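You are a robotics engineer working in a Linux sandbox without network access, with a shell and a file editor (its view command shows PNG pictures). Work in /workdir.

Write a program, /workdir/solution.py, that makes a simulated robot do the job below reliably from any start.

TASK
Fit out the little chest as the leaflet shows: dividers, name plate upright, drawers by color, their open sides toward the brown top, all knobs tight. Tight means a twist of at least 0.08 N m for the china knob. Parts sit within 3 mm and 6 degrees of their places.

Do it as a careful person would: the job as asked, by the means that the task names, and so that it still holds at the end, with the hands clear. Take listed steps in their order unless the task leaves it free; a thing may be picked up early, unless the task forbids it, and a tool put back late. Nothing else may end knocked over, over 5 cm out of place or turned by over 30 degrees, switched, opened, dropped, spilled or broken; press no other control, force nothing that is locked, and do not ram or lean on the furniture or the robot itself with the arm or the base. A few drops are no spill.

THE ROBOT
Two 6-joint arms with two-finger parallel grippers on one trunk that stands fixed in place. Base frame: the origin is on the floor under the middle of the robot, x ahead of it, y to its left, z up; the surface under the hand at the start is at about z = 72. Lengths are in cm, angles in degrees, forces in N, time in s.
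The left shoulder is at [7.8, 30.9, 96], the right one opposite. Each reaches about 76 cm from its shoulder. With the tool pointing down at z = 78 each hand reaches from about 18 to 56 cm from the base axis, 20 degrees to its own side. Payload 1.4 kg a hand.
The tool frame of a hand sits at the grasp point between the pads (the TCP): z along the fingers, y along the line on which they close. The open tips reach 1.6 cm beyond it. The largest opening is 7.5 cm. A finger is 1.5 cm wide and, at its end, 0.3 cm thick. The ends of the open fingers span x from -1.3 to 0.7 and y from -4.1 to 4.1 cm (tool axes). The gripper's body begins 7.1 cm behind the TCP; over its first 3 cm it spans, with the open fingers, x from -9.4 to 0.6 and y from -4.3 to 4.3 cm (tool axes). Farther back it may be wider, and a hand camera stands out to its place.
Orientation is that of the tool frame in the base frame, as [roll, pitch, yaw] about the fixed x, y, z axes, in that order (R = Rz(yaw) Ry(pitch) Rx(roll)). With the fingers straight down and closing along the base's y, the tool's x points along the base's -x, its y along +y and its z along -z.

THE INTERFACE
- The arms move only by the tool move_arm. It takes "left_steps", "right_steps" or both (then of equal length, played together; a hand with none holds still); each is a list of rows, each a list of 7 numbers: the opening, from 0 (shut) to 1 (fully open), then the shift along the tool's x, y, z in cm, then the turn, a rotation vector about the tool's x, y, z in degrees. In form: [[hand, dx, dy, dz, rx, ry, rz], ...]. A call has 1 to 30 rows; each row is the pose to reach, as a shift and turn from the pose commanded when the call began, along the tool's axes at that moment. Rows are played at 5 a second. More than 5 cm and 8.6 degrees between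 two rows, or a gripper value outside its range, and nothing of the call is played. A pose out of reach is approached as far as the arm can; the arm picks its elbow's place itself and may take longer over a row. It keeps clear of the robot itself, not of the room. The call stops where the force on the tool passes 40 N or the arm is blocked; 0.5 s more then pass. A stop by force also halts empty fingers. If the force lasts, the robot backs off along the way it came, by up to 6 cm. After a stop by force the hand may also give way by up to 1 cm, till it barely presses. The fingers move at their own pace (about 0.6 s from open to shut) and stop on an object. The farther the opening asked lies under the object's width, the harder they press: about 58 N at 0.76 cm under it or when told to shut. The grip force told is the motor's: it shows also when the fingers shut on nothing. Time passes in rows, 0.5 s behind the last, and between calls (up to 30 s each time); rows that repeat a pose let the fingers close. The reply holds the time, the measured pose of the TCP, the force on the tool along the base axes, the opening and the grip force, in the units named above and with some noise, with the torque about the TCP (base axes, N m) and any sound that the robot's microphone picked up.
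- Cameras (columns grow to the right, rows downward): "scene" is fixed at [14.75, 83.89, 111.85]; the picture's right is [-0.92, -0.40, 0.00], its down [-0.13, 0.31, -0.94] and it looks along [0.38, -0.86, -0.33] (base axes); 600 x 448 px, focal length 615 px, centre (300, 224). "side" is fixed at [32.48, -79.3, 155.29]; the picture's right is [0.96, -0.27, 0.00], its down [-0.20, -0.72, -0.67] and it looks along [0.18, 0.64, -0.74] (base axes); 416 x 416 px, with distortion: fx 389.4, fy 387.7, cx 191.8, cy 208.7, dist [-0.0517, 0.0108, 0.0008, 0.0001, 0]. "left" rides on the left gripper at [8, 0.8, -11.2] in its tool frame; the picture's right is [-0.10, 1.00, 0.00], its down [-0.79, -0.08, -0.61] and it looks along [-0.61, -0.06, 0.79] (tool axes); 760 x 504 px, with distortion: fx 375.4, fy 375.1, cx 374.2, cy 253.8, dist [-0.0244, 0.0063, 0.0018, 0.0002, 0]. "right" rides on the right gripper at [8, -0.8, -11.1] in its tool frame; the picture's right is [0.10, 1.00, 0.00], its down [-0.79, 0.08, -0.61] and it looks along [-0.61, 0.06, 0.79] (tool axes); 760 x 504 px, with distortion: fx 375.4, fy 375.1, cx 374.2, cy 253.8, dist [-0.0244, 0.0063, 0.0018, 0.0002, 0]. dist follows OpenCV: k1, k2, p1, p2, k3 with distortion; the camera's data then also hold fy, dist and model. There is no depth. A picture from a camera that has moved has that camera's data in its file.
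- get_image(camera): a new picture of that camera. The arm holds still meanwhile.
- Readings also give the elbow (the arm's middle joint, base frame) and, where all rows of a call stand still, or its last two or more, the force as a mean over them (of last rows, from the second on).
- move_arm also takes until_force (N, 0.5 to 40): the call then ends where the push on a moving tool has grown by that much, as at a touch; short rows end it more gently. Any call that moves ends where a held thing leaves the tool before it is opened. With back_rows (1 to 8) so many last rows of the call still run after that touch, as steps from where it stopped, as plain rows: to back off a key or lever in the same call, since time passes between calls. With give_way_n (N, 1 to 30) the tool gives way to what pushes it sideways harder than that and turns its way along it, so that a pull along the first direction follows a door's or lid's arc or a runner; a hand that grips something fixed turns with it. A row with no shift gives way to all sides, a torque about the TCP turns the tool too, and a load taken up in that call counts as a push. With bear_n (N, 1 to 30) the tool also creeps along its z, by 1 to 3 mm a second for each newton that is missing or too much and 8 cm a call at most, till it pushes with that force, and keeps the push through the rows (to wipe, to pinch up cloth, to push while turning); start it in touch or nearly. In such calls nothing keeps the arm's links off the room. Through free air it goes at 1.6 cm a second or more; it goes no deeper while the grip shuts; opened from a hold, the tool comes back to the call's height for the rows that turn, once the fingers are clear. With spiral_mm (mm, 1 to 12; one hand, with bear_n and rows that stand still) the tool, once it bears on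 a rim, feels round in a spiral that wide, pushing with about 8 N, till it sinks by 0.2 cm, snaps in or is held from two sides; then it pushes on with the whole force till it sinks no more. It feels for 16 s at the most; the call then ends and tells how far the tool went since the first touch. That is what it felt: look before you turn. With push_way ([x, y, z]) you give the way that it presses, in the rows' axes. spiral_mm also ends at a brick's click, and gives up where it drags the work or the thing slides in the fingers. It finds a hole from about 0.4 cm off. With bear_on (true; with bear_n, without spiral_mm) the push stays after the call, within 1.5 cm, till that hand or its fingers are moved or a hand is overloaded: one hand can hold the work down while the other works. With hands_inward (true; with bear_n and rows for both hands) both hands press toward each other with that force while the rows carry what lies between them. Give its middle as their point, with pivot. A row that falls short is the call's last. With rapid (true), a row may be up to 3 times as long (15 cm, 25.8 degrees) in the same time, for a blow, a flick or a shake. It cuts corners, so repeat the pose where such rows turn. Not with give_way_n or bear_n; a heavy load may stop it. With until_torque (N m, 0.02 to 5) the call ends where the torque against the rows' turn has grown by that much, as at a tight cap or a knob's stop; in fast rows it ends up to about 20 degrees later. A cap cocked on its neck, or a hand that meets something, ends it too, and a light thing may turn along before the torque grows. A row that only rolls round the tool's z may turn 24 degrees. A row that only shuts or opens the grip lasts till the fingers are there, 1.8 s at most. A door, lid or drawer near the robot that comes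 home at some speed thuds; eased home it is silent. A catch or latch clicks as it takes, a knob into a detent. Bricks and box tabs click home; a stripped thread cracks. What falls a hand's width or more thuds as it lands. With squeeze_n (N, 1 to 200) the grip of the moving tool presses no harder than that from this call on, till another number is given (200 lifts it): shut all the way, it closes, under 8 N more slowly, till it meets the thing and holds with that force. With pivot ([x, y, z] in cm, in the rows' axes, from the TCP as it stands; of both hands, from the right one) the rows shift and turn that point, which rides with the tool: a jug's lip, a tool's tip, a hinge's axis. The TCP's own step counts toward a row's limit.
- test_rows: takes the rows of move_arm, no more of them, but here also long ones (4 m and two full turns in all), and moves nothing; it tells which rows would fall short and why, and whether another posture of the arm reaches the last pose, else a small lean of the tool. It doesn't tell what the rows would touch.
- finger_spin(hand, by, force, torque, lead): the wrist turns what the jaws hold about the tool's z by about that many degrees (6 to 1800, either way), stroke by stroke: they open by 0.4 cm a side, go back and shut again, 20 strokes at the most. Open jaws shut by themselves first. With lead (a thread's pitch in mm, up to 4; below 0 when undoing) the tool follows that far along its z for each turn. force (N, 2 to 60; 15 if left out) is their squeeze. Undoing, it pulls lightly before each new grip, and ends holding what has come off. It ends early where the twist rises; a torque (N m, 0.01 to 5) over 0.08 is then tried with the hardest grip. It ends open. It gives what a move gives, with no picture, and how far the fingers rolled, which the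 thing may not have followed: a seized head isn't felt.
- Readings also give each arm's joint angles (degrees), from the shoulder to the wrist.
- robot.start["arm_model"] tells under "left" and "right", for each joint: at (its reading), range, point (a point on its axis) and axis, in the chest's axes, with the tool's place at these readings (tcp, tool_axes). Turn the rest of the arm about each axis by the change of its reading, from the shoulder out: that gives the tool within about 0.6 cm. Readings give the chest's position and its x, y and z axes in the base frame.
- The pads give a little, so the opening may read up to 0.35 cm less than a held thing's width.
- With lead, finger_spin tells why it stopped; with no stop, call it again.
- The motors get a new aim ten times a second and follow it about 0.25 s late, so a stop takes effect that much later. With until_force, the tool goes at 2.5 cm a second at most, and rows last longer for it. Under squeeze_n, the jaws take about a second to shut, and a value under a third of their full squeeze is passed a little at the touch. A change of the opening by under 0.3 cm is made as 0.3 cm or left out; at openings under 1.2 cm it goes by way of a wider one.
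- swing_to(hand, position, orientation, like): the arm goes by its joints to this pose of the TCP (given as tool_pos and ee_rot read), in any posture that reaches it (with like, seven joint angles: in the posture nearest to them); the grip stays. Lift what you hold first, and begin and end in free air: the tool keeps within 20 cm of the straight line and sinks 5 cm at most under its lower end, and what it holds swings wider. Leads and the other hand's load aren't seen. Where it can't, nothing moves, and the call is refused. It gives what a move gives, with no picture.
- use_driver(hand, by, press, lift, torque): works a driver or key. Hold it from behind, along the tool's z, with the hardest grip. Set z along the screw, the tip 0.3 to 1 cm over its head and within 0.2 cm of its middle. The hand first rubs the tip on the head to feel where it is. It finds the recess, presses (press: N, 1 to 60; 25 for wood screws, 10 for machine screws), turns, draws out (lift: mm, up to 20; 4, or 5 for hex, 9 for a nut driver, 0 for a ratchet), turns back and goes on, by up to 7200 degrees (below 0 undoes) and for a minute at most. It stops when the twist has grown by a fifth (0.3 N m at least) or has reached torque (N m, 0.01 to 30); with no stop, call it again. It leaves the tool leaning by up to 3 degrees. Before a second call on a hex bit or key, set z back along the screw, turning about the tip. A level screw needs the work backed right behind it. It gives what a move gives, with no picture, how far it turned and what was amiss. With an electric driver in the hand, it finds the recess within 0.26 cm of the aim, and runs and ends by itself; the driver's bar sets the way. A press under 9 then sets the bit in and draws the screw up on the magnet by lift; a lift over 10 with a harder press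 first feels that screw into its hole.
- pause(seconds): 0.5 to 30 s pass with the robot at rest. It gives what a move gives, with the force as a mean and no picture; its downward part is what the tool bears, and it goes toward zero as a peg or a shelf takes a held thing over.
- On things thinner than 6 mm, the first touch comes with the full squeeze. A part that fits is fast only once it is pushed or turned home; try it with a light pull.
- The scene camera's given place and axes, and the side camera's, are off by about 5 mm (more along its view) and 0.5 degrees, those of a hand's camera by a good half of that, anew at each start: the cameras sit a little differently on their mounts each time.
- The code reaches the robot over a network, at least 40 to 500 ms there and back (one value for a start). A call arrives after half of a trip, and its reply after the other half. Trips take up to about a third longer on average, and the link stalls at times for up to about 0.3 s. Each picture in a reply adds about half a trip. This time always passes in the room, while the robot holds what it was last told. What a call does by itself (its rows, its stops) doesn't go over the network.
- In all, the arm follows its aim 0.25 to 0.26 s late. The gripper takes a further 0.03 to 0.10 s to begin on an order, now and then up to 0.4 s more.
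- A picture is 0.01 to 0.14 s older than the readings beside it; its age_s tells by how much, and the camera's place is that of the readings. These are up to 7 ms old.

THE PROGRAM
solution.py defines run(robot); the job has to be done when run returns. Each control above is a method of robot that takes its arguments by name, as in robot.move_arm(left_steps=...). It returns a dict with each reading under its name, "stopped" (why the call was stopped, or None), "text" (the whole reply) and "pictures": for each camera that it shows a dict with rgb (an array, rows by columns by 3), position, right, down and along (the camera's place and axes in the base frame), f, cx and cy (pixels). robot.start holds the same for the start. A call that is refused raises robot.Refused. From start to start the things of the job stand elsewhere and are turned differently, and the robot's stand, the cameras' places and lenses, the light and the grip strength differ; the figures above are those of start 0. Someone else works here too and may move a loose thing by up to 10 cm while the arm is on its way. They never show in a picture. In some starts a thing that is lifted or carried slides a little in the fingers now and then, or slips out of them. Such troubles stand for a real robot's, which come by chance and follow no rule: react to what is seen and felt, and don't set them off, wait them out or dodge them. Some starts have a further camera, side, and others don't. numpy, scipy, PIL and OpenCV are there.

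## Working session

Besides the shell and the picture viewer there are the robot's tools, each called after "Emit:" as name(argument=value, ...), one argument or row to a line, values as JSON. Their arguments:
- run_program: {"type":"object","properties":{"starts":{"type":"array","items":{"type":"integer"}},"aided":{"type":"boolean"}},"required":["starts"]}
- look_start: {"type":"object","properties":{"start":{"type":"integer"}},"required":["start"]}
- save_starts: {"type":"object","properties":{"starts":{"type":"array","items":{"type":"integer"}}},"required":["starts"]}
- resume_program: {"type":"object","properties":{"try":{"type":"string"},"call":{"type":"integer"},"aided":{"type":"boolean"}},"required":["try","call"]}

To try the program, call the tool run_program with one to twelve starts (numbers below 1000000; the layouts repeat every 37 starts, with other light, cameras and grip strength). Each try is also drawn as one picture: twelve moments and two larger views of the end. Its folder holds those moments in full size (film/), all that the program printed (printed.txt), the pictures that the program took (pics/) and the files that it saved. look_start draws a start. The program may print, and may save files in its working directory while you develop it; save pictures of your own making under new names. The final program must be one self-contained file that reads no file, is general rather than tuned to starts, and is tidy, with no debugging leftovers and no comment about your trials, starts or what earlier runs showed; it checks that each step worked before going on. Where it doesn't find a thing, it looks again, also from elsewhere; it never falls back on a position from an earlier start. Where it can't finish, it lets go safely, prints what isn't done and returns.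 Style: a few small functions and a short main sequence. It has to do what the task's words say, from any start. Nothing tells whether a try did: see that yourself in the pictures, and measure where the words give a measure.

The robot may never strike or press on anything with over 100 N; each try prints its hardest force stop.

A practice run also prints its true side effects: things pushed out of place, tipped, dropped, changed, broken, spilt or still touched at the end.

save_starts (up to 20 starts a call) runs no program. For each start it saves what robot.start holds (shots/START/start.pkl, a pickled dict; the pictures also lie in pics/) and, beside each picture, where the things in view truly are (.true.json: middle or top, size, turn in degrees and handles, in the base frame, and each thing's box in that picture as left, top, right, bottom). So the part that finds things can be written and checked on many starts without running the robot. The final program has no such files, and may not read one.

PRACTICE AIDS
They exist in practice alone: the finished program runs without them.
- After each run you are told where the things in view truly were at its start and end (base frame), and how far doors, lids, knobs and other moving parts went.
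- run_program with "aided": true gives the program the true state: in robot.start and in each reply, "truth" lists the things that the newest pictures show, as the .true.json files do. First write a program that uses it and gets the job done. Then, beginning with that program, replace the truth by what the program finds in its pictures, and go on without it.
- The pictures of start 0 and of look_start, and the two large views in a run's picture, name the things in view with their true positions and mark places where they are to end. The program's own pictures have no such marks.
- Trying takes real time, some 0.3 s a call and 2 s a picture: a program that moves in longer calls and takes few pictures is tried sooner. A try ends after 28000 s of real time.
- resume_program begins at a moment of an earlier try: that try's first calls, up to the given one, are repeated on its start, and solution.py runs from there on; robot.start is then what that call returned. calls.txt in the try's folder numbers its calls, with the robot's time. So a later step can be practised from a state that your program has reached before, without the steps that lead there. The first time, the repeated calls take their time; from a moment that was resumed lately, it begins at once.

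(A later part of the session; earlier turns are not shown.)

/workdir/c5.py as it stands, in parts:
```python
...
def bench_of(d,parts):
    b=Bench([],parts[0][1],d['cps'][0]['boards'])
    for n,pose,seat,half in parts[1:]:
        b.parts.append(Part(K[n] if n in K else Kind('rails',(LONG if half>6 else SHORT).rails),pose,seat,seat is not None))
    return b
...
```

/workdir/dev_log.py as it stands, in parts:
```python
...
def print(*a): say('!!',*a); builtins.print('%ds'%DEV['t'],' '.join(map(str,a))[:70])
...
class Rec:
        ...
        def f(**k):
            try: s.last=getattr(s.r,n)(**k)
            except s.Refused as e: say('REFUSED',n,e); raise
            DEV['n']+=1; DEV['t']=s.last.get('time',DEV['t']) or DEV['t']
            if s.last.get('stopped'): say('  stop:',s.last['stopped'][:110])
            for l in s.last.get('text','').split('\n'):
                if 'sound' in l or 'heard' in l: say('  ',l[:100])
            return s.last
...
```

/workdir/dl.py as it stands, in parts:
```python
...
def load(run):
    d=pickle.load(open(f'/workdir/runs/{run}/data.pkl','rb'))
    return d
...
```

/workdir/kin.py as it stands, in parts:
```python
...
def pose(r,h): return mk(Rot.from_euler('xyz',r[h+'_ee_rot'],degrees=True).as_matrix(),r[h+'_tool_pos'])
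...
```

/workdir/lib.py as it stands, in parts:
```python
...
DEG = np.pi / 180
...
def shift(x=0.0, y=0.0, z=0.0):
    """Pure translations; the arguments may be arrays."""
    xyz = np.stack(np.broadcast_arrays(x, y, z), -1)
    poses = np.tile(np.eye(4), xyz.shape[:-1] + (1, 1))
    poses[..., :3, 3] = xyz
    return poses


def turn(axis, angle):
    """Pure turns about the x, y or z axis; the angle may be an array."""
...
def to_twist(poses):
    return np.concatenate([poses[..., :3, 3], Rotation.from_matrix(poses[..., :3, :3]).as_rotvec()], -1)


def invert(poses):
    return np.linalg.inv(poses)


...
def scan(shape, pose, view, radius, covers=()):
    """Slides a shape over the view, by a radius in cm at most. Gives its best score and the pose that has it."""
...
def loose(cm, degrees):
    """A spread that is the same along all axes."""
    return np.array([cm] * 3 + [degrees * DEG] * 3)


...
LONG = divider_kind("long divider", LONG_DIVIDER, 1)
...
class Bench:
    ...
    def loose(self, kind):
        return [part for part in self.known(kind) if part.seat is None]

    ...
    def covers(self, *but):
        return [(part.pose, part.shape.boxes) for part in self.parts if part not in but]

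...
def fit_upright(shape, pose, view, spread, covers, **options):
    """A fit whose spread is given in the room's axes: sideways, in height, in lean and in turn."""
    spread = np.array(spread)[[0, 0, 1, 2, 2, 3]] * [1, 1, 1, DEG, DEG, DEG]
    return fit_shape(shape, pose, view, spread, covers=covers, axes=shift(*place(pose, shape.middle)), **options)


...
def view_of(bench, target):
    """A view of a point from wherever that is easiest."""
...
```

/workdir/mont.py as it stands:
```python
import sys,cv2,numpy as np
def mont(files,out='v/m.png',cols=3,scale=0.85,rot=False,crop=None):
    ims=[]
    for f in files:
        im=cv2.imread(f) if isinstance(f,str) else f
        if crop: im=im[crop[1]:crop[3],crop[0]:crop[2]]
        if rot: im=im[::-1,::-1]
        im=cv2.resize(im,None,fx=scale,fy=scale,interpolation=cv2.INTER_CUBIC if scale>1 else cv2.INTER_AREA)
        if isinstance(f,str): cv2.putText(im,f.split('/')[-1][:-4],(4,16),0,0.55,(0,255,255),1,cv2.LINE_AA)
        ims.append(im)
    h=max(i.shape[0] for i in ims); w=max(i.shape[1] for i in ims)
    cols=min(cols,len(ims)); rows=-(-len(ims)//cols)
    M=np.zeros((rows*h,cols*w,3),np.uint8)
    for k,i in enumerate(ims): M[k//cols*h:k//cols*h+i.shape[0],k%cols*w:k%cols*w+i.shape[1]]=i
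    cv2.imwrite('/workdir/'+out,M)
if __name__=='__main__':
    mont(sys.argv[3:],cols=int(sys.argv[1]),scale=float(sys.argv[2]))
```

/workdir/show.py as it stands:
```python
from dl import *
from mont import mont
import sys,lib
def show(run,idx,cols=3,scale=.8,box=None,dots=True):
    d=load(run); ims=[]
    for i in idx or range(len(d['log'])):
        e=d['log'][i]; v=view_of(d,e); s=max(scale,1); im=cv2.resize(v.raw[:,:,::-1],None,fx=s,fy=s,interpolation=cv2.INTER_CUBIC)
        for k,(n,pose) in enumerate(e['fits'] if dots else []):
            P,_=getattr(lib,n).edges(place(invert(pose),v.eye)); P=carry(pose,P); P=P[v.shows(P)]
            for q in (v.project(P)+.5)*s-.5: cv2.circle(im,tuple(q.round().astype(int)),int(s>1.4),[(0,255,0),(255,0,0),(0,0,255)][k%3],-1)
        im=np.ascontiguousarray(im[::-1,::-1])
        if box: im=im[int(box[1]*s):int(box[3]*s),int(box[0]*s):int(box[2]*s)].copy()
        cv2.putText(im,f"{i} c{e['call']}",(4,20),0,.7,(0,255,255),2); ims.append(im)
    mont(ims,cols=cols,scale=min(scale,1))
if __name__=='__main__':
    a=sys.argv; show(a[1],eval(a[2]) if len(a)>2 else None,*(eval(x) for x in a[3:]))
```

View /workdir/runs/043_start171/film.png

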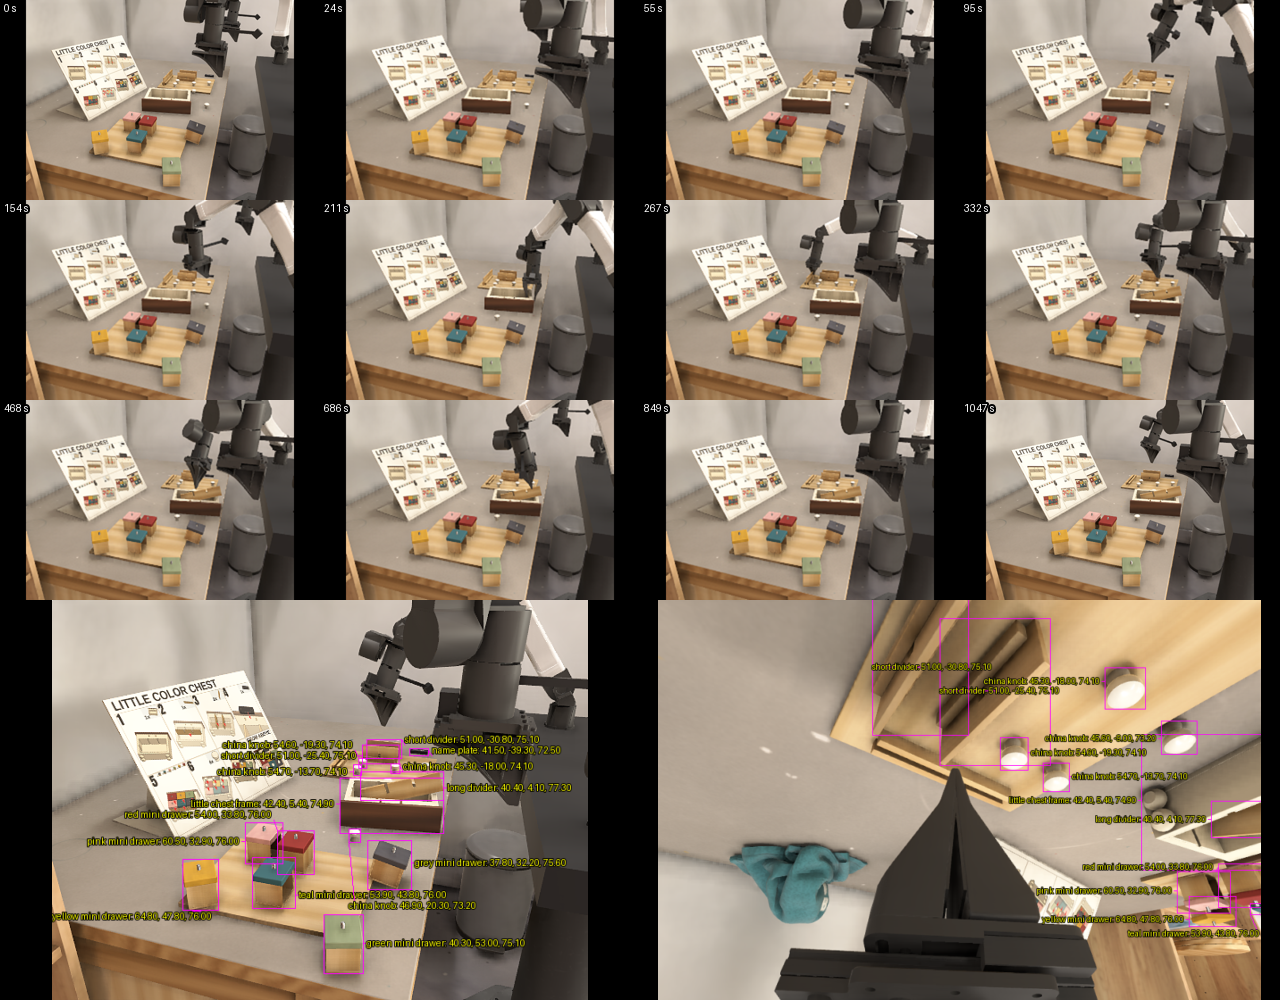

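```bash
cd /workdir && python show.py 043_start171 "[41,42,43,44,45,46]" 2 1.1
```

```text
(no output)
```

View /workdir/v/m.png

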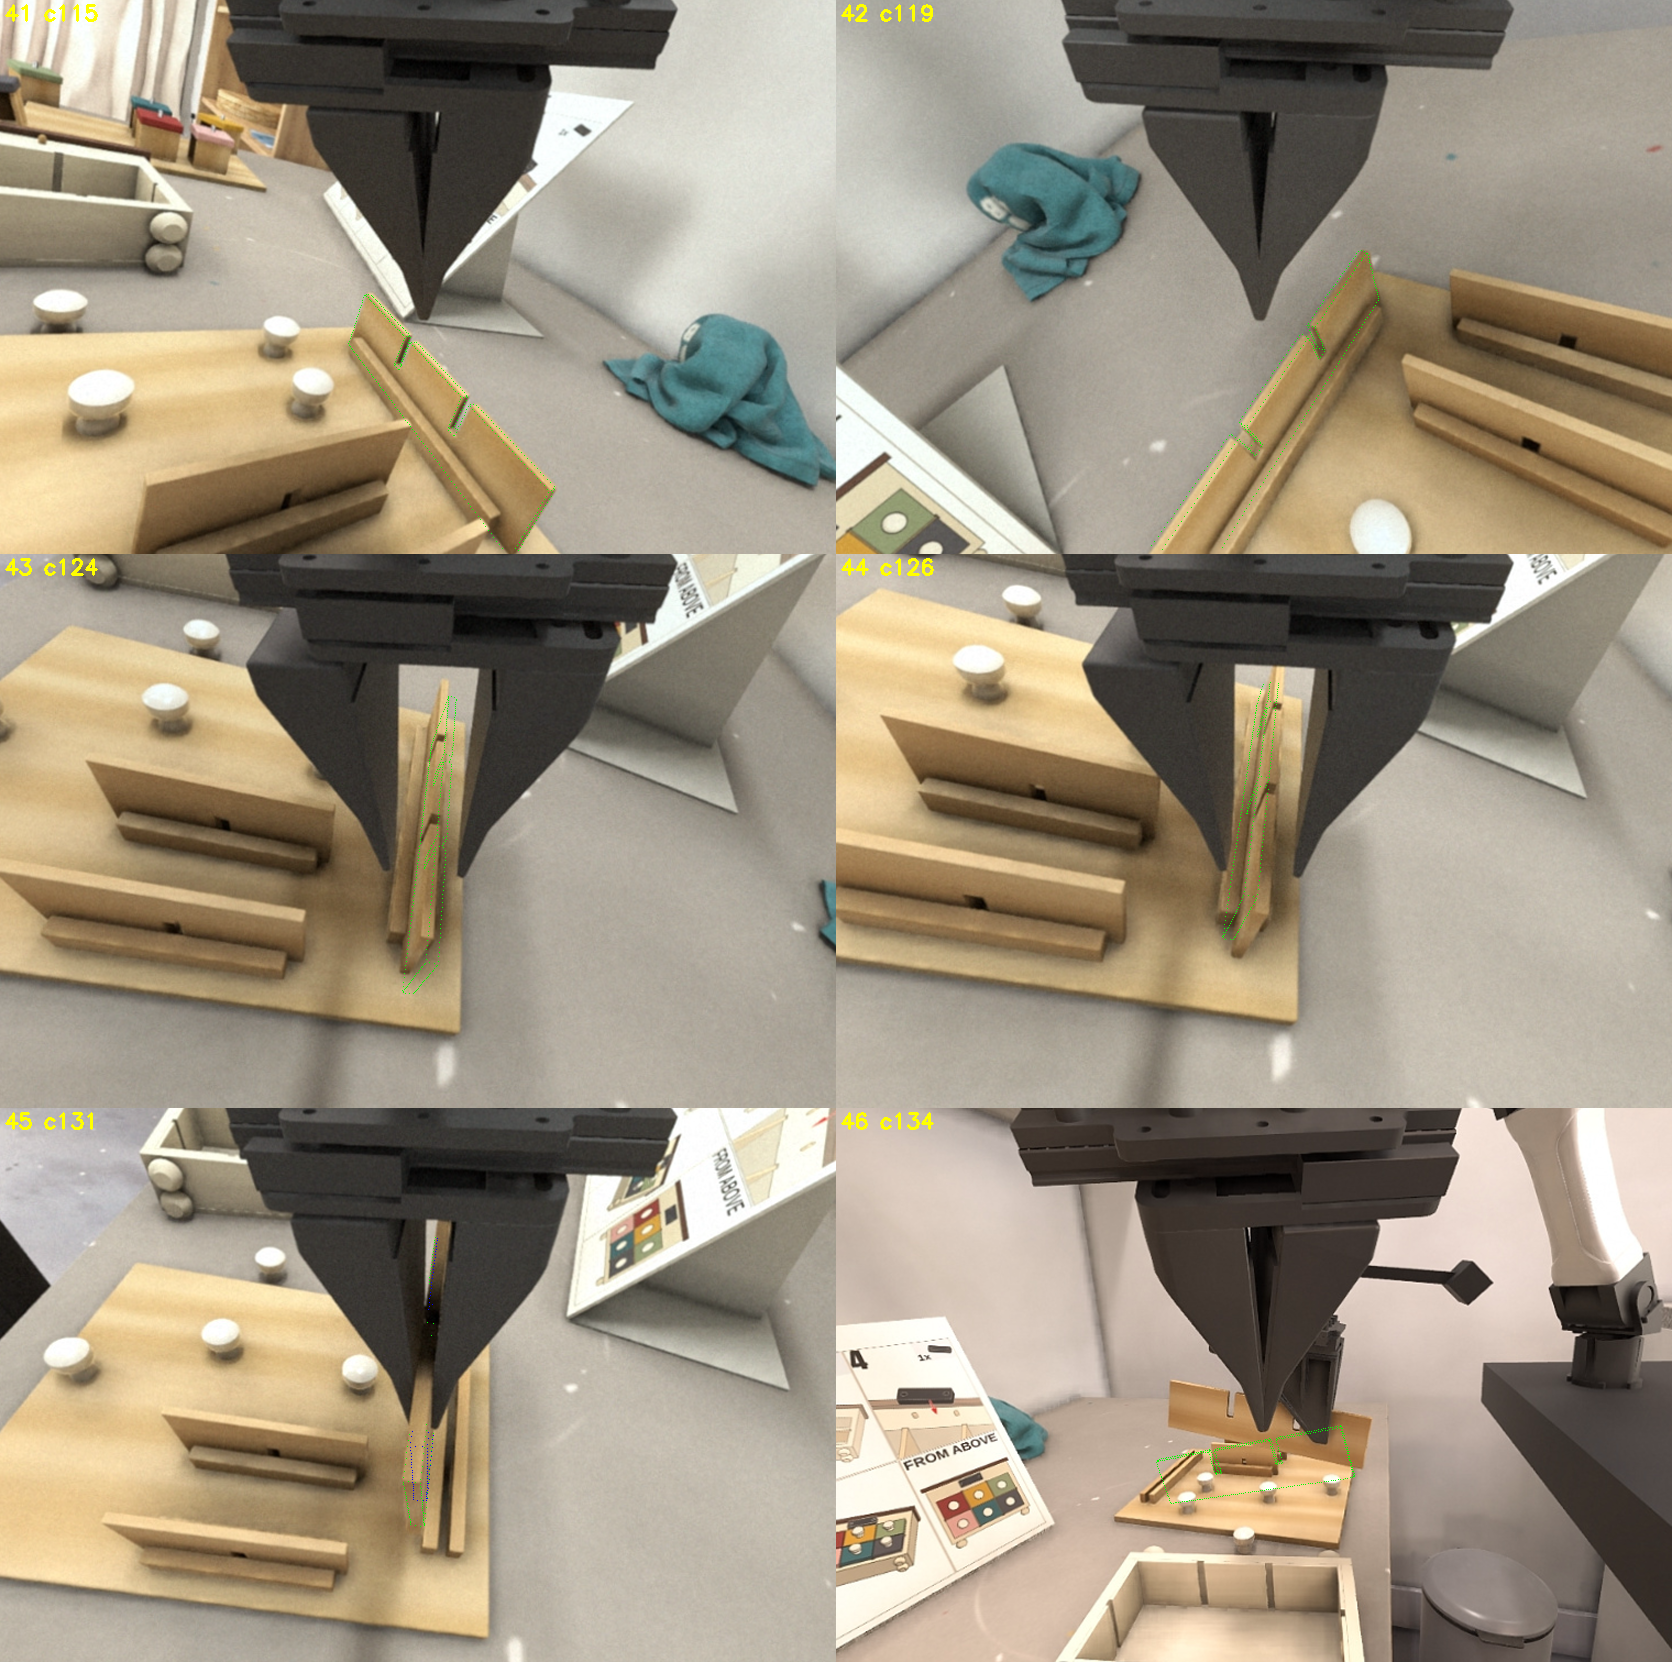

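```bash
cd /workdir && cat src/50_cal*; cat > t24.py <<'EOF'
from c5 import *
d=load('043_start171')
for h in d['arms']: print(h,d['arms'][h][0][:9]/DEG,d['arms'][h][0][9:12],d['arms'][h][0][12:]/DEG)
for i in (41,42,43,44):
    e=d['log'][i]; v=view_of(d,e); v.white=d['white'][e['h']]; b=bench_of(d,d['log'][43]['parts']); p=b.loose(LONG)[0]; cov=b.covers(p)
    print(i,(e['joints']/DEG).round(),p.pose[:3,3])
    R=[]
    for z in (-1.5,-1,-.5,0,.5,1,1.5):
      for yaw in (-4,-2,0,2,4):
        P=shift(z=z)@p.pose@turn('z',yaw*DEG); s,P2=scan(p.shape,P,v,2,cov); f=fit_upright(p.shape,P2,v,(.8,.3,4,4),cov)
        R.append((f.evidence,f.quality,s,z,yaw,(f.pose-p.pose)[:3,3],to_twist(invert(p.pose)@f.pose)[3:]/DEG))
    for r in sorted(R,key=lambda r:-r[0])[:4]: print('   e%.0f q%.2f s%.2f'%r[:3],*r[3:])
EOF
python t24.py
```

```text
# ---------------------------------------------------------------- calibration

AHEAD = np.array([0, 15, 70, 95, 0, 0]) * DEG
SURVEY = [(22, 50, 97, 10, -12), (33, 50, 97, 10, -4), (46, 46, 96, 0, 10), (48, 22, 96, 0, 10),
          (36, 5, 97, -15, 2), (23, 18, 97, 0, -12), (34, 24, 97, 0, -5)]


def rest_pose(arm):
    return pointing_down(22, 48 * arm.side, 98)


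def survey_poses(arm):
    return [pointing_down(x, y * arm.side, z, yaw * arm.side * DEG, pitch * DEG) for x, y, z, yaw, pitch in SURVEY]


def match_fingers(views, tool):
    """Fits the fingers' outlines in all views. Gives the worst quality and the tool's pose."""
    for reaches in ((8, 5, 3), (2,)):
        fits = []
        for view, fingers in views:
            fits.append(fit_shape(fingers, tool, view, [0.4, 0.4, 0.4, *[0.25 * DEG] * 3], reaches, anchor=np.eye(4)))
            tool = fits[-1].pose
    return min(fit.quality for fit in fits), tool


def fit_mount(arm, pose):
    """Finds where the camera truly sits, from the fingers' outlines at two gaps. Tells whether they were clear."""
    arm.swing(pose)
    views = []
    for gap in (FULL_GAP, 3):
        arm.set_gap(gap)
        views.append((arm.look(masked=False), finger_shape(arm.gap)))
        views[-1][0].camera = arm.read_mount
    steps = np.linspace(-1, 1, 6)
    firsts = shift(*grid(steps, steps * 0.7, steps))
    quality, tool = max((match_fingers(views, first) for first in firsts), key=lambda found: found[0])
    arm.mount = invert(tool) @ arm.read_mount
    return quality > 0.8


def spot_chest(view, poses, radius):
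    """The best fit of the chest near any of the poses."""
    scans = sorted((scan(CHEST, pose, view, radius) for pose in poses), key=lambda found: -found[0])
    firsts = [pose for _, pose in scans[:4]] + [scans[0][1] @ turn("z", np.pi)]
    return best_fit(CHEST, firsts, view, loose(3, 6), 30, reaches=(12, 8, 5, 3, 2))


def search_chest(views):
    """The chest's pose from the view that shows it best, or None."""
    x, y, yaw = grid([30, 42, 54], [-12, 0, 12, 24], np.arange(36) * 10 * DEG)
    fits = [spot_chest(view, standing(x, y, TABLE, yaw), 7) for view in views]
    best = max(fits, key=lambda fit: fit.evidence * (fit.quality > 0.75))
    return best.pose if best.quality > 0.75 else None


def viewing_poses(arm, target, distance, yaws, pitches, tilts=(0,)):
    """Tool poses from which the camera sees the target clear of the fingers."""
    yaw, pitch, tilt = grid(yaws, pitches, tilts)
    sight = arm.mount[:3, 3] + distance * np.array([-np.sin(22 * DEG), 0, np.cos(22 * DEG)])
    return pointing_down(*target, yaw, pitch) @ turn("x", tilt) @ shift(*-sight)


def calibration_poses(arm, chest, count):
    """Views of the chest whose joint angles differ as much as they can, ordered by the wrist's roll."""
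    middle = carry(chest, np.array([[0, 1.2, RIM]]))[0]
    poses = np.vstack([viewing_poses(arm, middle, distance, np.arange(-180, 180, 15) * DEG,
                                     np.array([-15, 0, 15, 30]) * DEG, np.array([-25, -12, 0, 12, 25]) * DEG)
                       for distance in (24, 32)])
    usable = (arm.room(poses) > 6 * DEG) & (poses[:, 2, 3] > 86) & (poses[:, 0, 3] > 24)
    usable &= (poses[:, 0, 3] < middle[0] + 3) & (poses[:, 1, 3] * arm.side > -18)
    poses = poses[usable & (arm.solve(poses)[:, 2] > 40 * DEG)]
    joints = arm.solve(poses) * [2, 2, 1, 2, 2, 1]
    chosen = [int(joints[:, 5].argmin())]
    while len(chosen) < count:
        chosen.append(int(norm(joints[:, None] - joints[chosen]).min(1).argmax()))
    return poses[sorted(chosen, key=lambda index: joints[index, 5])]


def fit_errors(arms, sightings, chest):
    """Fits the arms' errors and the chest's place to sightings: (arm, joints, chest in the tool's axes).
    Gives the chest's pose."""
    def misfits(values):
        errors = dict(zip(arms, values[3:].reshape(len(arms), -1)))
        seen = np.array([true_pose(joints, arm.side, errors[arm]) @ local for arm, joints, local in sightings])
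        return to_twist(invert(standing(*values[:2], TABLE, values[2])) @ seen) * [1, 1, 1, 15, 15, 15]

    def residuals(values):
        sizes = misfits(values) / 0.1
        sizes /= (1 + (sizes ** 2).sum(1, keepdims=True) / 25) ** 0.25
        errors = values[3:].reshape(len(arms), -1)
        ahead = [true_pose(AHEAD, arm.side, own) - forward(AHEAD, arm.side) for arm, own in zip(arms, errors)]
        return np.r_[sizes.ravel(), ((errors - USUAL_ERRORS) / ERROR_SPREAD).ravel(), np.ravel(ahead)[3::4] / 0.3]

    first = np.r_[chest[:2, 3], yaw_of(chest), np.concatenate([arm.errors for arm in arms])]
    values = least_squares(residuals, first, x_scale=np.r_[1, 1, 0.05, np.tile(ERROR_SPREAD, len(arms))]).x
    for arm, errors in zip(arms, values[3:].reshape(len(arms), -1)):
        arm.errors = errors
    return standing(*values[:2], TABLE, values[2])


def survey(arm, poses):
    """Views from the poses, past the shut fingers."""
    arm.opening = 0.0
    views = []
    for pose in poses:
        arm.swing(pose)
        views.append(arm.look())
    return views


def calibrate(arms):
    """Fits the arms' errors to views of the chest. Gives the chest's pose, all views, and whether they agree."""
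    views, sightings = [], []
    for arm in arms:
        arm.errors = USUAL_ERRORS
        arm.swing(rest_pose(arm))
    for arm in arms:
        if not any(fit_mount(arm, pointing_down(x, y * arm.side, 91)) for x, y in ((38, 24), (44, 12), (32, 40))):
            print("The", arm.name, "camera's place is unsure.")
        views += survey(arm, survey_poses(arm))
        chest = search_chest(views[-4:])
        if chest is None:
            raise Trouble("the chest isn't in sight")
        for view in survey(arm, calibration_poses(arm, chest, 7)):
            fit = spot_chest(view, chest @ turn("z", np.arange(-12, 13, 4) * DEG), 8)
            views.append(view)
            if fit.quality > 0.75:
                sightings.append((arm, view.joints, arm.mount @ invert(view.camera) @ fit.pose))
        arm.swing(rest_pose(arm))
        arm.white = table_color([view for view in views if view.arm is arm])
    chest = fit_errors(arms, sightings, chest)
    for view in views:
        view.camera = true_pose(view.joints, view.arm.side, view.arm.errors) @ view.arm.mount
        view.white = view.arm.white
    misses = [norm((true_pose(joints, arm.side, arm.errors) @ local - chest)[:3, 3]) for arm, joints, local in sightings]
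    likely = all((abs(arm.errors - USUAL_ERRORS) < 3.5 * ERROR_SPREAD).all() for arm in arms)
    return chest, views, likely and len(misses) > 6 and sorted(misses)[-2] < 0.6


right [-0.21  0.29 -0.94 -4.18 -0.9  -3.28  0.    0.02  0.07] [-1.83 -0.07  0.5 ] [-0.64 -0.38]
left [ 0.08  0.07 -1.29 -1.17 -0.51  0.31  0.01  0.03  0.05] [-0.72 -0.03  0.17] [ 0.32 -0.29]
41 [  4.  33.  84.  30. -12. -43.] [ 62.92 -21.61  72.9 ]
   e135 q0.93 s0.38 0.5 0 [0.21 0.03 0.22] [-0.38  0.16  0.33]
   e134 q0.93 s0.36 0.5 2 [0.21 0.04 0.22] [-0.38  0.15  0.35]
   e134 q0.93 s0.37 0.5 -2 [0.2  0.03 0.22] [-0.39  0.17  0.32]
   e130 q0.93 s0.34 -0.5 0 [0.23 0.05 0.2 ] [-0.36  0.12  0.4 ]
42 [ 3. 61. 33. 70. -5. 66.] [ 62.92 -21.61  72.9 ]
   e115 q0.83 s0.22 0 2 [-0.29  0.13  0.53] [-0.78  0.44  0.38]
   e113 q0.83 s0.22 0 0 [-0.1   0.02  0.37] [-1.86  1.38 -0.22]
   e111 q0.82 s0.21 0 -2 [-0.1   0.02  0.37] [-1.92  1.41 -0.25]
   e81 q0.69 s0.20 1.5 0 [-1.2   0.32  1.39] [ 4.01 -0.46  0.92]
43 [  7.  66.  27.  76.   2. -79.] [ 62.92 -21.61  72.9 ]
   e94 q0.80 s0.36 1 0 [-0.55  0.61  0.77] [-0.59  0.4   0.79]
   e93 q0.79 s0.35 1 2 [-0.55  0.6   0.78] [-0.66  0.43  0.78]
   e92 q0.79 s0.34 0.5 2 [-0.55  0.6   0.77] [-0.6   0.44  0.79]
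   e69 q0.68 s0.35 1.5 0 [-0.67 -0.18  1.41] [-0.81  2.47  0.31]
44 [  7.  69.  27.  74.   2. -79.] [ 62.92 -21.61  72.9 ]
   e91 q0.80 s0.27 1 2 [-0.59  0.66  0.75] [-0.42  0.37  0.81]
   e78 q0.74 s0.27 1 0 [-0.67  0.68  0.74] [0.71 0.3  0.82]
   e49 q0.63 s0.26 -0.5 0 [-0.23  1.41 -0.19] [-2.69  1.59  0.74]
   e46 q0.64 s0.26 -1 2 [-0.14  3.67 -1.33] [-0.85 -1.75  1.44]
```

```bash
cd /workdir && grep -A62 "CP 1 long" runs/043_start183/log.txt | cut -c1-150; grep -h "SIDE" runs/04[23]*/log.txt | grep -o "float64([0-9.]*)" | sort | uniq -c | tr '\n' ' '
```

```text
86/192s CP 1 long divider
95/218s  close q0.90 vote inf pics [35, 36]
95/218s LOCATE long divider [ 62.8 -23.6  75.1] l0 y88 
95/218s  plan right w0.5 slant22 lean15 roll-83 room15 -> SEAT [41.7 11.8] l0
101/231s   sight #37 [0.15 0.03 0.25] paint 1.00
103/233s   sight #38 [ 0.09  0.64 -0.31] paint 1.00
105/239s   grasped [-0.22  0.97 -0.39 -1.89 -0.13  2.7 ] gap 0.52
108/242s   held #39 q[0.76] [ 0.4  0.  -0.2 -0.5  0.4 -0.2] gap 0.42
111/249s   SIDE #40 [np.float64(0.43)] [ 0.43 -0.14  0.32 -0.59  5.52 -0.71]
116/259s    #41 off [ 0.25  0.37  6.96  0.17 -4.19  0.17] cq0.83 [-0.1  0.1 -0.2] q[0.77] [ 0.2  0.1  0.3 -0.1  0.5  0.2] 
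118/265s    #42 off [ 0.04 -0.34  6.33 -0.74 -4.62 -0.05] cq0.81 [-0. -0.  0.] q[0.78] [ 0.2  0.1  0.3 -0.   0.5  0.2] 
120/271s    #43 off [ 0.32  0.23  4.97  0.7  -4.96 -0.07] cq0.80 [ 0.1 -0.1  0.1]  
123/275s    #44 off [ 0.12 -0.25  5.92 -0.69 -4.37  0.04] cq0.79 [-0. -0.  0.] q[0.72] [ 0.2  0.1  0.3 -0.1  0.5  0.1] 
125/280s    #45 off [ 0.11 -0.09  6.44 -0.47 -4.76  0.11] cq0.81 [-0.1  0.1 -0.1] q[0.77] [ 0.2  0.1  0.3 -0.   0.5  0.2] 
127/286s    #46 off [ 0.04 -0.13  4.95  0.29 -4.83 -0.18] cq0.81 [ 0.1 -0.   0.1]  
130/290s    #47 off [ 0.   -0.2   5.98 -0.32 -4.62 -0.18] cq0.80 [-0.1  0.  -0.1] q[0.73] [ 0.2  0.1  0.3 -0.   0.5  0.2] 
132/296s    #48 off [ 0.18  0.03  6.96  0.16 -4.97 -0.  ] cq0.82 [-0.   0.1 -0.1] q[0.75] [ 0.2  0.1  0.3 -0.1  0.5  0.2] 
134/302s    #49 off [ 0.07  0.13  4.72  0.58 -4.69 -0.03] cq0.80 [ 0.1 -0.1  0.2]  
136/308s    #50 off [-0.34  0.05  3.89  0.25  0.91 -0.09] cq0.78 [-0.2  0.  -0.2]  
137/311s    sink [-0.09  0.33  3.56  0.67 -0.04  0.05] 
142/319s   SIDE #51 [np.float64(0.42)] [ 0.04 -0.11  0.16 -0.44  6.15 -0.55]
147/329s    #52 off [ 0.26  0.37  7.82  0.97 -4.55  0.24] cq0.83 [ 0.1  0.  -0. ] q[0.76] [ 0.2  0.1  0.3 -0.1  0.5  0.2] 
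149/335s    #53 off [ 0.03 -0.08  6.73  0.24 -4.59 -0.66] cq0.81 [-0.1 -0.   0. ] q[0.79] [ 0.2  0.1  0.2 -0.1  0.5  0.9] 
151/341s    #54 off [ 0.13  0.12  4.64  0.62 -4.97  0.08] cq0.79 [ 0.1 -0.   0. ]  
153/347s    #55 off [0.05 0.03 4.03 0.52 0.63 0.05] cq0.77 [-0.1  0.1 -0.1]  
154/350s    sink [ 0.14  0.03  3.56 -0.08 -0.22  0.16] 
157/353s    #56 off [ 0.44 -0.28  5.94 -1.16 -3.96  0.01] cq0.79 [ 0.2 -0.2  0.2] q[0.72] [0.2 0.1 0.2 0.1 0.5 0.9] 
159/359s    #57 off [ 0.05 -0.01  6.62  0.03 -4.89  0.  ] cq0.81 [-0.1  0.1 -0.1] q[0.75] [0.2 0.1 0.2 0.  0.5 0.9] 
161/365s    #58 off [ 0.14  0.05  4.67  0.58 -5.13  0.03] cq0.80 [ 0.  0. -0.]  
163/371s    #59 off [0.07 0.19 4.07 0.79 0.66 0.21] cq0.77 [-0.1  0.1 -0.1]  
164/375s    sink [ 0.17  0.22  3.46  0.65 -0.16 -0.08] 
167/377s    #60 off [ 0.35 -0.34  5.92 -1.07 -3.83  0.21] cq0.80 [ 0.2 -0.2  0.3] q[0.74] [0.2 0.1 0.3 0.1 0.5 0.9] 
169/383s    #61 off [ 0.2   0.27  7.14  0.32 -4.98  0.02] cq0.81 [-0.1  0.1 -0.1] q[0.78] [0.2 0.1 0.3 0.  0.5 1. ] 
171/389s    #62 off [ 0.02 -0.06  4.45  0.48 -5.08  0.12] cq0.80 [0.1 0.  0. ]  
173/395s    #63 off [-0.12 -0.18  4.    0.52  0.87  0.07] cq0.77 [-0.1  0.1 -0.1]  
174/399s    sink [ 0.08  0.14  3.4   0.44 -0.01  0.01] 
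179/406s   SIDE #64 [np.float64(0.41)] [-0.13 -0.02 -0.3  -0.06 11.11 -0.02]
184/416s    #65 off [ 0.25  0.13  7.79  0.79 -4.68  0.22] cq0.84 [ 0.2 -0.1  0.1] q[0.83] [0.2 0.1 0.2 0.1 0.5 1. ] 
186/422s    #66 off [-0.03 -0.17  6.27 -0.67 -4.59  0.29] cq0.79 [-0.1  0.  -0.1] q[0.77] [0.1 0.1 0.3 0.1 0.5 0.9] 
188/428s    #67 off [ 0.16  0.03  4.83  0.78 -5.3  -0.  ] cq0.79 [0.1 0.  0. ]  
190/434s    #68 off [ 0.06 -0.02  4.01  0.55  0.85 -0.07] cq0.78 [-0.1  0.  -0.1]  
191/438s    sink [ 0.1   0.43  3.44  0.88 -0.2   0.02] 
192/439s !! long divider: it doesn't enter the grooves
198/448s   SIDE #69 [np.float64(0.43)] [-0.36 -0.09 -0.35 -0.47 11.42 -0.39]
203/464s   let go tz 0.02 [-1.2, 0.1, 2.8]
213/478s DRAG [41.49 11.9 ] 172 None
213/478s CP 2 long divider
220/496s  close q0.89 vote inf pics [72, 73]
220/496s LOCATE long divider [54.5  2.6 74.2] l0 y80 
220/496s  plan left w0.5 slant0 lean-8 roll69 room9 -> SEAT [41.5 11.9] l0
226/510s   sight #74 [-0.09  0.11 -0.09] paint 1.00
228/511s   sight #75 [-0.03  0.24  0.  ] paint 0.91
230/518s   grasped [-0.08 -0.03  0.03  0.06 -0.09 -0.05] gap 0.4
233/521s   held #76 q[0.88] [ 0.2  0.  -0.2 -0.3 -0.  -0.2] gap 0.4
237/529s   SIDE #77 [np.float64(0.72)] [-0.32  0.11 -0.07  0.56  0.33  0.44]
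242/539s    #78 off [ 0.45  0.02  6.94  0.37 -5.19  0.19] cq0.85 [-0.1  0.   0.1] q[0.81] [-0.  -0.   0.1 -0.3  0.3 -0.1] 
244/545s    #79 off [-0.05  0.17  6.57  0.04 -4.51  0.23] cq0.85 [ 0.   0.1 -0.1] q[0.73] [ 0.1 -0.   0.  -0.3  0.1 -0.2] 
246/551s    #80 off [ 0.25 -0.07  4.43  0.15 -5.2  -0.19] cq0.84 [0.  0.  0.1]  
248/557s    #81 off [ 0.04 -0.    3.52  0.38  0.4  -0.44] cq0.83 [ 0.1 -0.1  0.3]  
249/561s    sink [ 0.09 -0.02  2.36  0.03 -0.39 -0.19] 
250/563s    sink [ 0.04 -0.09  1.1   0.03 -0.3  -0.19] 
251/566s    sink [ 0.09 -0.03  0.21  0.13 -0.41 -0.19] 
251/566s   let go tz -0.02 [-3.3, 2.2, 0.5]
      1 float64(0.29)       1 float64(0.41)       1 float64(0.42)       2 float64(0.43)       1 float64(0.58)       1 float64(0.61)       1 float64(0.63)       3 float64(0.65)       2 float64(0.66)       2 float64(0.67)       2 float64(0.68)       2 float64(0.69)       3 float64(0.71)      10 float64(0.72)       1 float64(0.73)       6 float64(0.74)       5 float64(0.75)       3 float64(0.76)       3 float64(0.77)       3 float64(0.78)       2 float64(0.79)       1 float64(0.8)       3 float64(0.81)       2 float64(0.82)       2 float64(0.83)       2 float64(0.84) 
```

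```bash
cd /workdir && for s in 181 186 188 176; do echo == $s; grep -B26 -m1 "drawer: it doesn't go in" runs/043_start$s/log.txt | cut -c1-140 | cut -d' ' -f2-; done
```

```text
== 181
CP 6 yellow drawer
 close q0.89 vote 2.0 pics [86, 87]
LOCATE yellow drawer [55.8 37.4 75.5] l0 y-26 
 plan left w5.7 slant11 lean0 roll-53 room15 -> SEAT [35.4  4.9] l0
  sight #88 [ 0.08 -0.13  0.1 ] paint 1.00
  sight #89 [-0.07  0.1   0.06] paint 1.00
  grasped [ 0.   -0.09  0.02  0.16 -0.1  -0.09] gap 5.58
  held #90 q[0.84] [-0.3  0.1  0.2 -0.8 -2.2 -0.1] gap 5.58
   #91 off [-0.19 -0.18  6.52 -0.36  0.39  0.85] cq0.87 [-0.1  0.2 -0.3] q[0.83] [-0.3  0.1  0.2 -0.5 -2.4 -0.1] 
   #92 off [ 0.24  0.03  5.56 -0.2  -0.55 -0.29] cq0.85 [-0.1 -0.1  0.2] q[0.82] [-0.3  0.1  0.2 -0.5 -2.4 -0.1] 
   #93 off [ 0.27  0.1   4.06  0.33 -0.29  0.09] cq0.80 [-0. -0. -0.]  
   #94 off [ 0.54 -0.01  5.12  0.12 -1.21  0.13] cq0.84 [-0.  -0.   0.1] q[0.83] [-0.3  0.1  0.2 -0.5 -2.6 -0.1] 
   #95 off [ 0.17 -0.12  5.72 -0.18 -0.52  0.17] cq0.83 [ 0. -0.  0.] q[0.83] [-0.3  0.1  0.2 -0.4 -2.6 -0.1] 
   #96 off [-0.25 -0.07  3.98 -0.22  0.16 -0.1 ] cq0.81 [-0.  0.  0.]  
   #97 off [ 0.09 -0.43  5.7  -1.84 -0.4  -0.21] cq0.84 [ 0.   0.1 -0.2] q[0.82] [-0.1  0.  -0.1 -0.2 -1.1  0. ] 
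   #98 off [ 0.3   0.3   5.88 -0.2  -0.1  -0.43] cq0.87 [-0.  -0.1  0.1] q[0.81] [-0.1  0.  -0.1 -0.3 -1.  -0. ] 
   #99 off [ 0.19  0.47  4.36  0.45  0.18 -0.11] cq0.79 [ 0. -0.  0.]  
   #100 off [ 0.1   0.07  5.48  0.14 -0.49 -0.04] cq0.84 [-0.  -0.1  0.2] q[0.83] [-0.1  0.  -0.1 -0.3 -1.1 -0.1] 
   #101 off [-0.22 -0.36  5.84 -0.06 -0.16 -0.04] cq0.85 [ 0.1  0.1 -0.1] q[0.85] [-0.1  0.  -0.1 -0.3 -1.1 -0. ] 
   #102 off [-0.37 -0.22  4.27  0.36  0.46  0.1 ] cq0.81 [-0.  -0.1  0. ]  
   #103 off [-0.08 -0.34  5.55  0.22  0.14  0.16] cq0.84 [ 0.   0.1 -0.2] q[0.84] [-0.1  0.  -0.1 -0.4 -1.1 -0.1] 
   #104 off [ 0.22 -0.2   6.04 -0.15  0.02 -0.26] cq0.87 [-0. -0.  0.] q[0.82] [-0.1  0.  -0.1 -0.2 -1.1  0. ] 
   #105 off [ 0.15 -0.35  4.28 -0.1   0.44  0.11] cq0.82 [-0.  -0.1  0.1]  
   #106 off [-0.5  -0.07  5.81 -0.06  0.56  0.25] cq0.85 [ 0.1  0.1 -0.1] q[0.86] [-0.1  0.  -0.1 -0.3 -1.1 -0. ] 
   #107 off [-0.15  0.33  5.77 -0.12 -0.1  -0.28] cq0.85 [-0.1 -0.1  0.1] q[0.85] [-0.1  0.  -0.1 -0.4 -1.1 -0.1] 
   #108 off [-0.18  0.34  4.35  0.47  0.33  0.15] cq0.80 [-0.  0. -0.]  
!! yellow drawer: it doesn't go in
== 186
CP 8 pink drawer
 close q0.76 vote 2.0 pics [113, 114]
LOCATE pink drawer [48.3 30.4 75.5] l0 y-119 
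 plan left w5.7 slant0 lean0 roll32 room25 -> SEAT [31.7 14.8] l0
  sight #115 [0.06 0.18 0.06] paint 1.00
  sight #116 [-0.02 -0.02  0.03] paint 1.00
  grasped [-0.08 -0.06 -0.02  0.05 -0.2  -0.05] gap 5.6
  held #117 q[0.79] [ 0.1 -0.  -0.1 -0.3 -0.3  0.2] gap 5.6
   #118 off [ 0.04  0.28  6.38  0.68 -0.43 -0.01] cq0.93 [-0.  0. -0.] q[0.85] [ 0.  -0.  -0.1 -0.1 -0.4  0.2] 
   #119 off [ 0.06 -0.08  5.74 -0.41  0.07  0.09] cq0.92 [-0.1  0.   0.2] q[0.83] [ 0.1 -0.  -0.1 -0.1 -0.3  0.2] 
   #120 off [-0.01 -0.24  4.35 -0.67 -0.08 -0.06] cq0.91 [ 0.1  0.1 -0.1]  
   #121 off [-0.09 -0.43  5.28 -0.73 -0.24 -0.18] cq0.93 [-0.1 -0.1 -0. ] q[0.79] [ 0.  -0.  -0.1  0.2 -0.7  0.3] 
   #122 off [ 0.01 -0.19  6.09 -0.22  0.32  0.25] cq0.92 [-0.   0.   0.1] q[0.82] [ 0.1  0.  -0.3 -0.2 -0.5  0.1] 
   #123 off [ 0.07  0.22  4.45 -0.01 -0.11 -0.28] cq0.93 [ 0.   0.1 -0. ]  
   #124 off [ 0.05  0.07  5.11 -0.98  0.12 -0.26] cq0.92 [ 0.  -0.1 -0.1] q[0.83] [ 0.1 -0.  -0.1 -0.2 -0.3  0.1] 
   #125 off [ 0.32  0.08  5.88 -0.16  0.22 -0.2 ] cq0.92 [-0.1  0.1  0.2] q[0.82] [ 0.1  0.  -0.1 -0.3 -0.4  0. ] 
   #126 off [ 0.4   0.14  4.3  -0.06 -0.49 -0.19] cq0.93 [-0.   0.1  0. ]  
   #127 off [ 0.2   0.03  5.79  0.31 -0.42 -0.31] cq0.93 [-0.1 -0.  -0. ] q[0.83] [ 0.1  0.  -0.3 -0.1 -0.6  0.2] 
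   #128 off [-0.3  -0.2   5.82 -0.13  0.02  0.15] cq0.93 [ 0.1 -0.1 -0.1] q[0.83] [ 0.  -0.  -0.1 -0.1 -0.4  0.1] 
   #129 off [-0.48 -0.19  4.34 -0.25  0.47  0.02] cq0.92 [0.  0.1 0.1]  
   #130 off [-0.21 -0.37  5.35 -0.45  0.66  0.05] cq0.94 [ 0.1 -0.2 -0.2] q[0.83] [ 0.  -0.  -0.1 -0.1 -0.6  0.1] 
   #131 off [ 0.37 -0.3   6.14  0.33 -0.25 -0.38] cq0.93 [-0.1  0.1  0.2] q[0.85] [ 0.2  0.  -0.4  0.3 -0.7  0.3] 
   #132 off [ 0.61 -0.1   4.56 -0.03 -0.68 -0.36] cq0.94 [-0.  0.  0.]  
   #133 off [ 0.05 -0.11  5.   -1.07  0.27  0.29] cq0.93 [-0.1 -0.   0. ] q[0.82] [ 0.1  0.  -0.2 -0.2 -0.4  0.1] 
   #134 off [-0.31  0.33  5.81  0.36 -0.37  0.16] cq0.94 [ 0.1 -0.  -0.1] q[0.83] [ 0.1 -0.  -0.1  0.3 -0.8  0.1] 
   #135 off [-0.47  0.28  4.36  0.11  0.   -0.06] cq0.92 [ 0.1  0.  -0.1]  
!! pink drawer: it doesn't go in
== 188
CP 9 teal drawer
 close q0.94 vote 2.0 pics [117, 118]
LOCATE teal drawer [49.6 42.8 75.5] l0 y-167 
 plan left w5.7 slant0 lean0 roll87 room26 -> SEAT [40.8 13.3] l0
  sight #119 [ 0.04 -0.11  0.25] paint 1.00
  sight #120 [ 0.03 -0.02 -0.01] paint 0.99
  grasped [ 0.09 -0.   -0.05 -0.07 -0.14 -0.18] gap 5.6
  held #121 q[0.86] [-0.1  0.1  0.2 -0.7 -1.  -0.3] gap 5.6
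   #122 off [-0.06  0.37  6.55  0.73  0.08 -0.48] cq0.95 [-0.1 -0.1  0.1] q[0.91] [-0.1  0.1  0.2 -0.6 -1.  -0.3] 
   #123 off [ 0.28  0.    5.59 -0.02 -0.31 -0.03] cq0.96 [-0. -0.  0.] q[0.91] [-0.1  0.1  0.2 -0.5 -1.  -0.3] 
   #124 off [ 0.12  0.11  4.13  0.21 -0.1   0.09] cq0.94 [-0.1  0.   0. ]  
   #125 off [ 0.32 -0.04  5.02 -0.29 -0.85  0.11] cq0.94 [ 0.1 -0.1  0. ] q[0.9] [-0.1  0.1  0.2 -0.6 -1.  -0.3] 
   #126 off [ 0.1  -0.13  5.8  -0.28 -0.1  -0.02] cq0.97 [ 0.   0.1 -0.1] q[0.92] [-0.1  0.1  0.2 -0.6 -1.  -0.3] 
   #127 off [ 0.05  0.08  4.12  0.27 -0.04  0.18] cq0.92 [-0.1  0.   0. ]  
   #128 off [ 0.31 -0.03  5.   -0.15 -0.74  0.16] cq0.94 [ 0.1  0.  -0.1] q[0.9] [-0.1  0.1  0.2 -0.6 -1.1 -0.3] 
   #129 off [ 0.43  0.28  5.94 -0.19 -0.13  0.09] cq0.95 [-0.1 -0.   0. ] q[0.9] [-0.1  0.1  0.2 -0.6 -1.1 -0.3] 
   #130 off [ 0.32  0.3   4.13  0.24 -0.05 -0.1 ] cq0.93 [-0.1 -0.1  0.2]  
   #131 off [-0.02  0.08  5.27  0.07 -0.38 -0.19] cq0.94 [ 0.1 -0.1  0. ] q[0.9] [-0.1  0.1  0.2 -0.5 -1.1 -0.3] 
   #132 off [-0.26 -0.53  5.99 -1.25 -0.43 -0.2 ] cq0.95 [ 0.1  0.1 -0.1] q[0.91] [ 0.   0.   0.1 -0.2  0.2 -0.1] 
   #133 off [-0.76 -0.1   5.35  0.06  1.79  0.09] cq0.94 [-0.1  0.   0.1]  
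   #134 off [-0.12 -0.3   5.53 -0.35  0.3   0.06] cq0.94 [ 0.1  0.1 -0.1] q[0.91] [ 0.   0.   0.1 -0.1  0.2 -0.1] 
   #135 off [ 0.38 -0.05  6.05  0.27 -0.08 -0.04] cq0.96 [-0.1 -0.1  0. ] q[0.87] [ 0.   0.   0.1 -0.   0.2 -0. ] 
   #136 off [ 0.46 -0.72  4.34 -0.36  0.46  0.11] cq0.94 [-0.  0.  0.]  
   #137 off [-0.83  0.24  6.53  0.44  1.39  0.  ] cq0.96 [ 0.2  0.  -0.2] q[0.92] [0.  0.  0.1 0.1 0.2 0.1] 
   #138 off [-0.27  0.11  5.83 -0.32  0.16  0.23] cq0.95 [-0.1  0.   0. ] q[0.89] [ 0.   0.   0.1 -0.2  0.3 -0.1] 
   #139 off [-0.39  0.26  4.29  0.03  0.52  0.22] cq0.95 [ 0.   0.1 -0. ]  
!! teal drawer: it doesn't go in
== 176
CP 9 teal drawer
 close q0.83 vote 3.4 pics [181, 182]
LOCATE teal drawer [46.8 38.7 75.5] l0 y89 
 plan left w4.9 slant0 lean0 roll-73 room31 -> SEAT [32.1  1.2] l0
  sight #183 [-0.11 -0.14  0.45] paint 1.00
  sight #184 [ 0.02  0.07 -0.07] paint 1.00
  grasped [-0.11 -0.1  -0.03  0.3  -0.08 -0.06] gap 4.81
  held #185 q[0.91] [ 0.   0.   0.  -0.1 -0.1 -0. ] gap 4.81
   #186 off [ 0.31  0.17  6.49  0.58 -0.55  0.44] cq0.77 [-0.  -0.2  0.1] q[0.93] [ 0.   0.   0.  -0.  -0.1  0. ] 
   #187 off [-0.03  0.01  5.69 -0.39  0.15 -0.24] cq0.73 [-0.1  0.   0.2] q[0.95] [ 0.   0.   0.  -0.2 -0.1 -0. ] 
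   #188 off [-0.28 -0.04  4.28  0.22  0.58  0.12] cq0.75 [0.1 0.  0.1]  
   #189 off [-0.23 -0.17  5.05 -0.48  0.84  0.12] cq0.74 [-0.1  0.  -0. ] q[0.94] [ 0.   0.   0.  -0.1 -0.2  0. ] 
   #190 off [-0.18 -0.1   5.83 -0.34  0.19  0.17] cq0.73 [ 0.1 -0.1 -0.1] q[0.95] [ 0.   0.   0.  -0.  -0.1  0. ] 
   #191 off [ 0.35  0.05  4.28  0.21 -0.25  0.13] cq0.75 [0.1 0.  0. ]  
   #192 off [ 0.24 -0.01  5.1  -0.17  0.38  0.09] cq0.72 [-0.1  0.1  0.2] q[0.96] [ 0.   0.   0.1 -0.1 -0.2  0. ] 
   #193 off [ 0.14  0.27  5.89 -0.07  0.39  0.1 ] cq0.73 [ 0.  -0.  -0.1] q[0.95] [ 0.   0.   0.  -0.1 -0.2  0. ] 
   #194 off [ 0.32  0.34  4.31  0.57 -0.49  0.06] cq0.74 [0.1 0.  0.1]  
   #195 off [ 0.07  0.2   5.34  0.36 -0.01  0.08] cq0.73 [ 0.  -0.2 -0.2] q[0.93] [ 0.   0.   0.1 -0.1 -0.1  0. ] 
   #196 off [-0.01 -0.35  6.05  0.09 -0.14 -0.14] cq0.74 [-0.   0.1  0.1] q[0.94] [ 0.   0.   0.  -0.2 -0.1 -0. ] 
   #197 off [-0.47 -0.35  4.35  0.11  0.32  0.07] cq0.74 [ 0. -0. -0.]  
   #198 off [ 0.13 -0.01  5.71  0.21 -0.    0.04] cq0.72 [-0.  -0.1 -0.1] q[0.96] [ 0.   0.   0.  -0.2 -0.2 -0. ] 
   #199 off [ 0.19 -0.36  5.85 -0.16  0.17 -0.1 ] cq0.73 [0.  0.2 0.1] q[0.94] [ 0.   0.   0.  -0.2 -0.2 -0. ] 
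   #200 off [ 0.32 -0.14  4.27  0.34 -0.35 -0.12] cq0.74 [0. 0. 0.]  
   #201 off [-0.32  0.1   5.09 -0.21  0.5   0.11] cq0.75 [-0.2  0.   0.1] q[0.95] [ 0.   0.   0.1 -0.  -0.3 -0. ] 
   #202 off [-0.34  0.44  6.02 -0.04 -0.02  0.21] cq0.74 [ 0.1 -0.1 -0.1] q[0.95] [ 0.   0.   0.  -0.2 -0.2 -0. ] 
   #203 off [-0.34  0.23  4.28  0.4   0.34  0.03] cq0.76 [0.1 0.1 0.1]  
!! teal drawer: it doesn't go in
```

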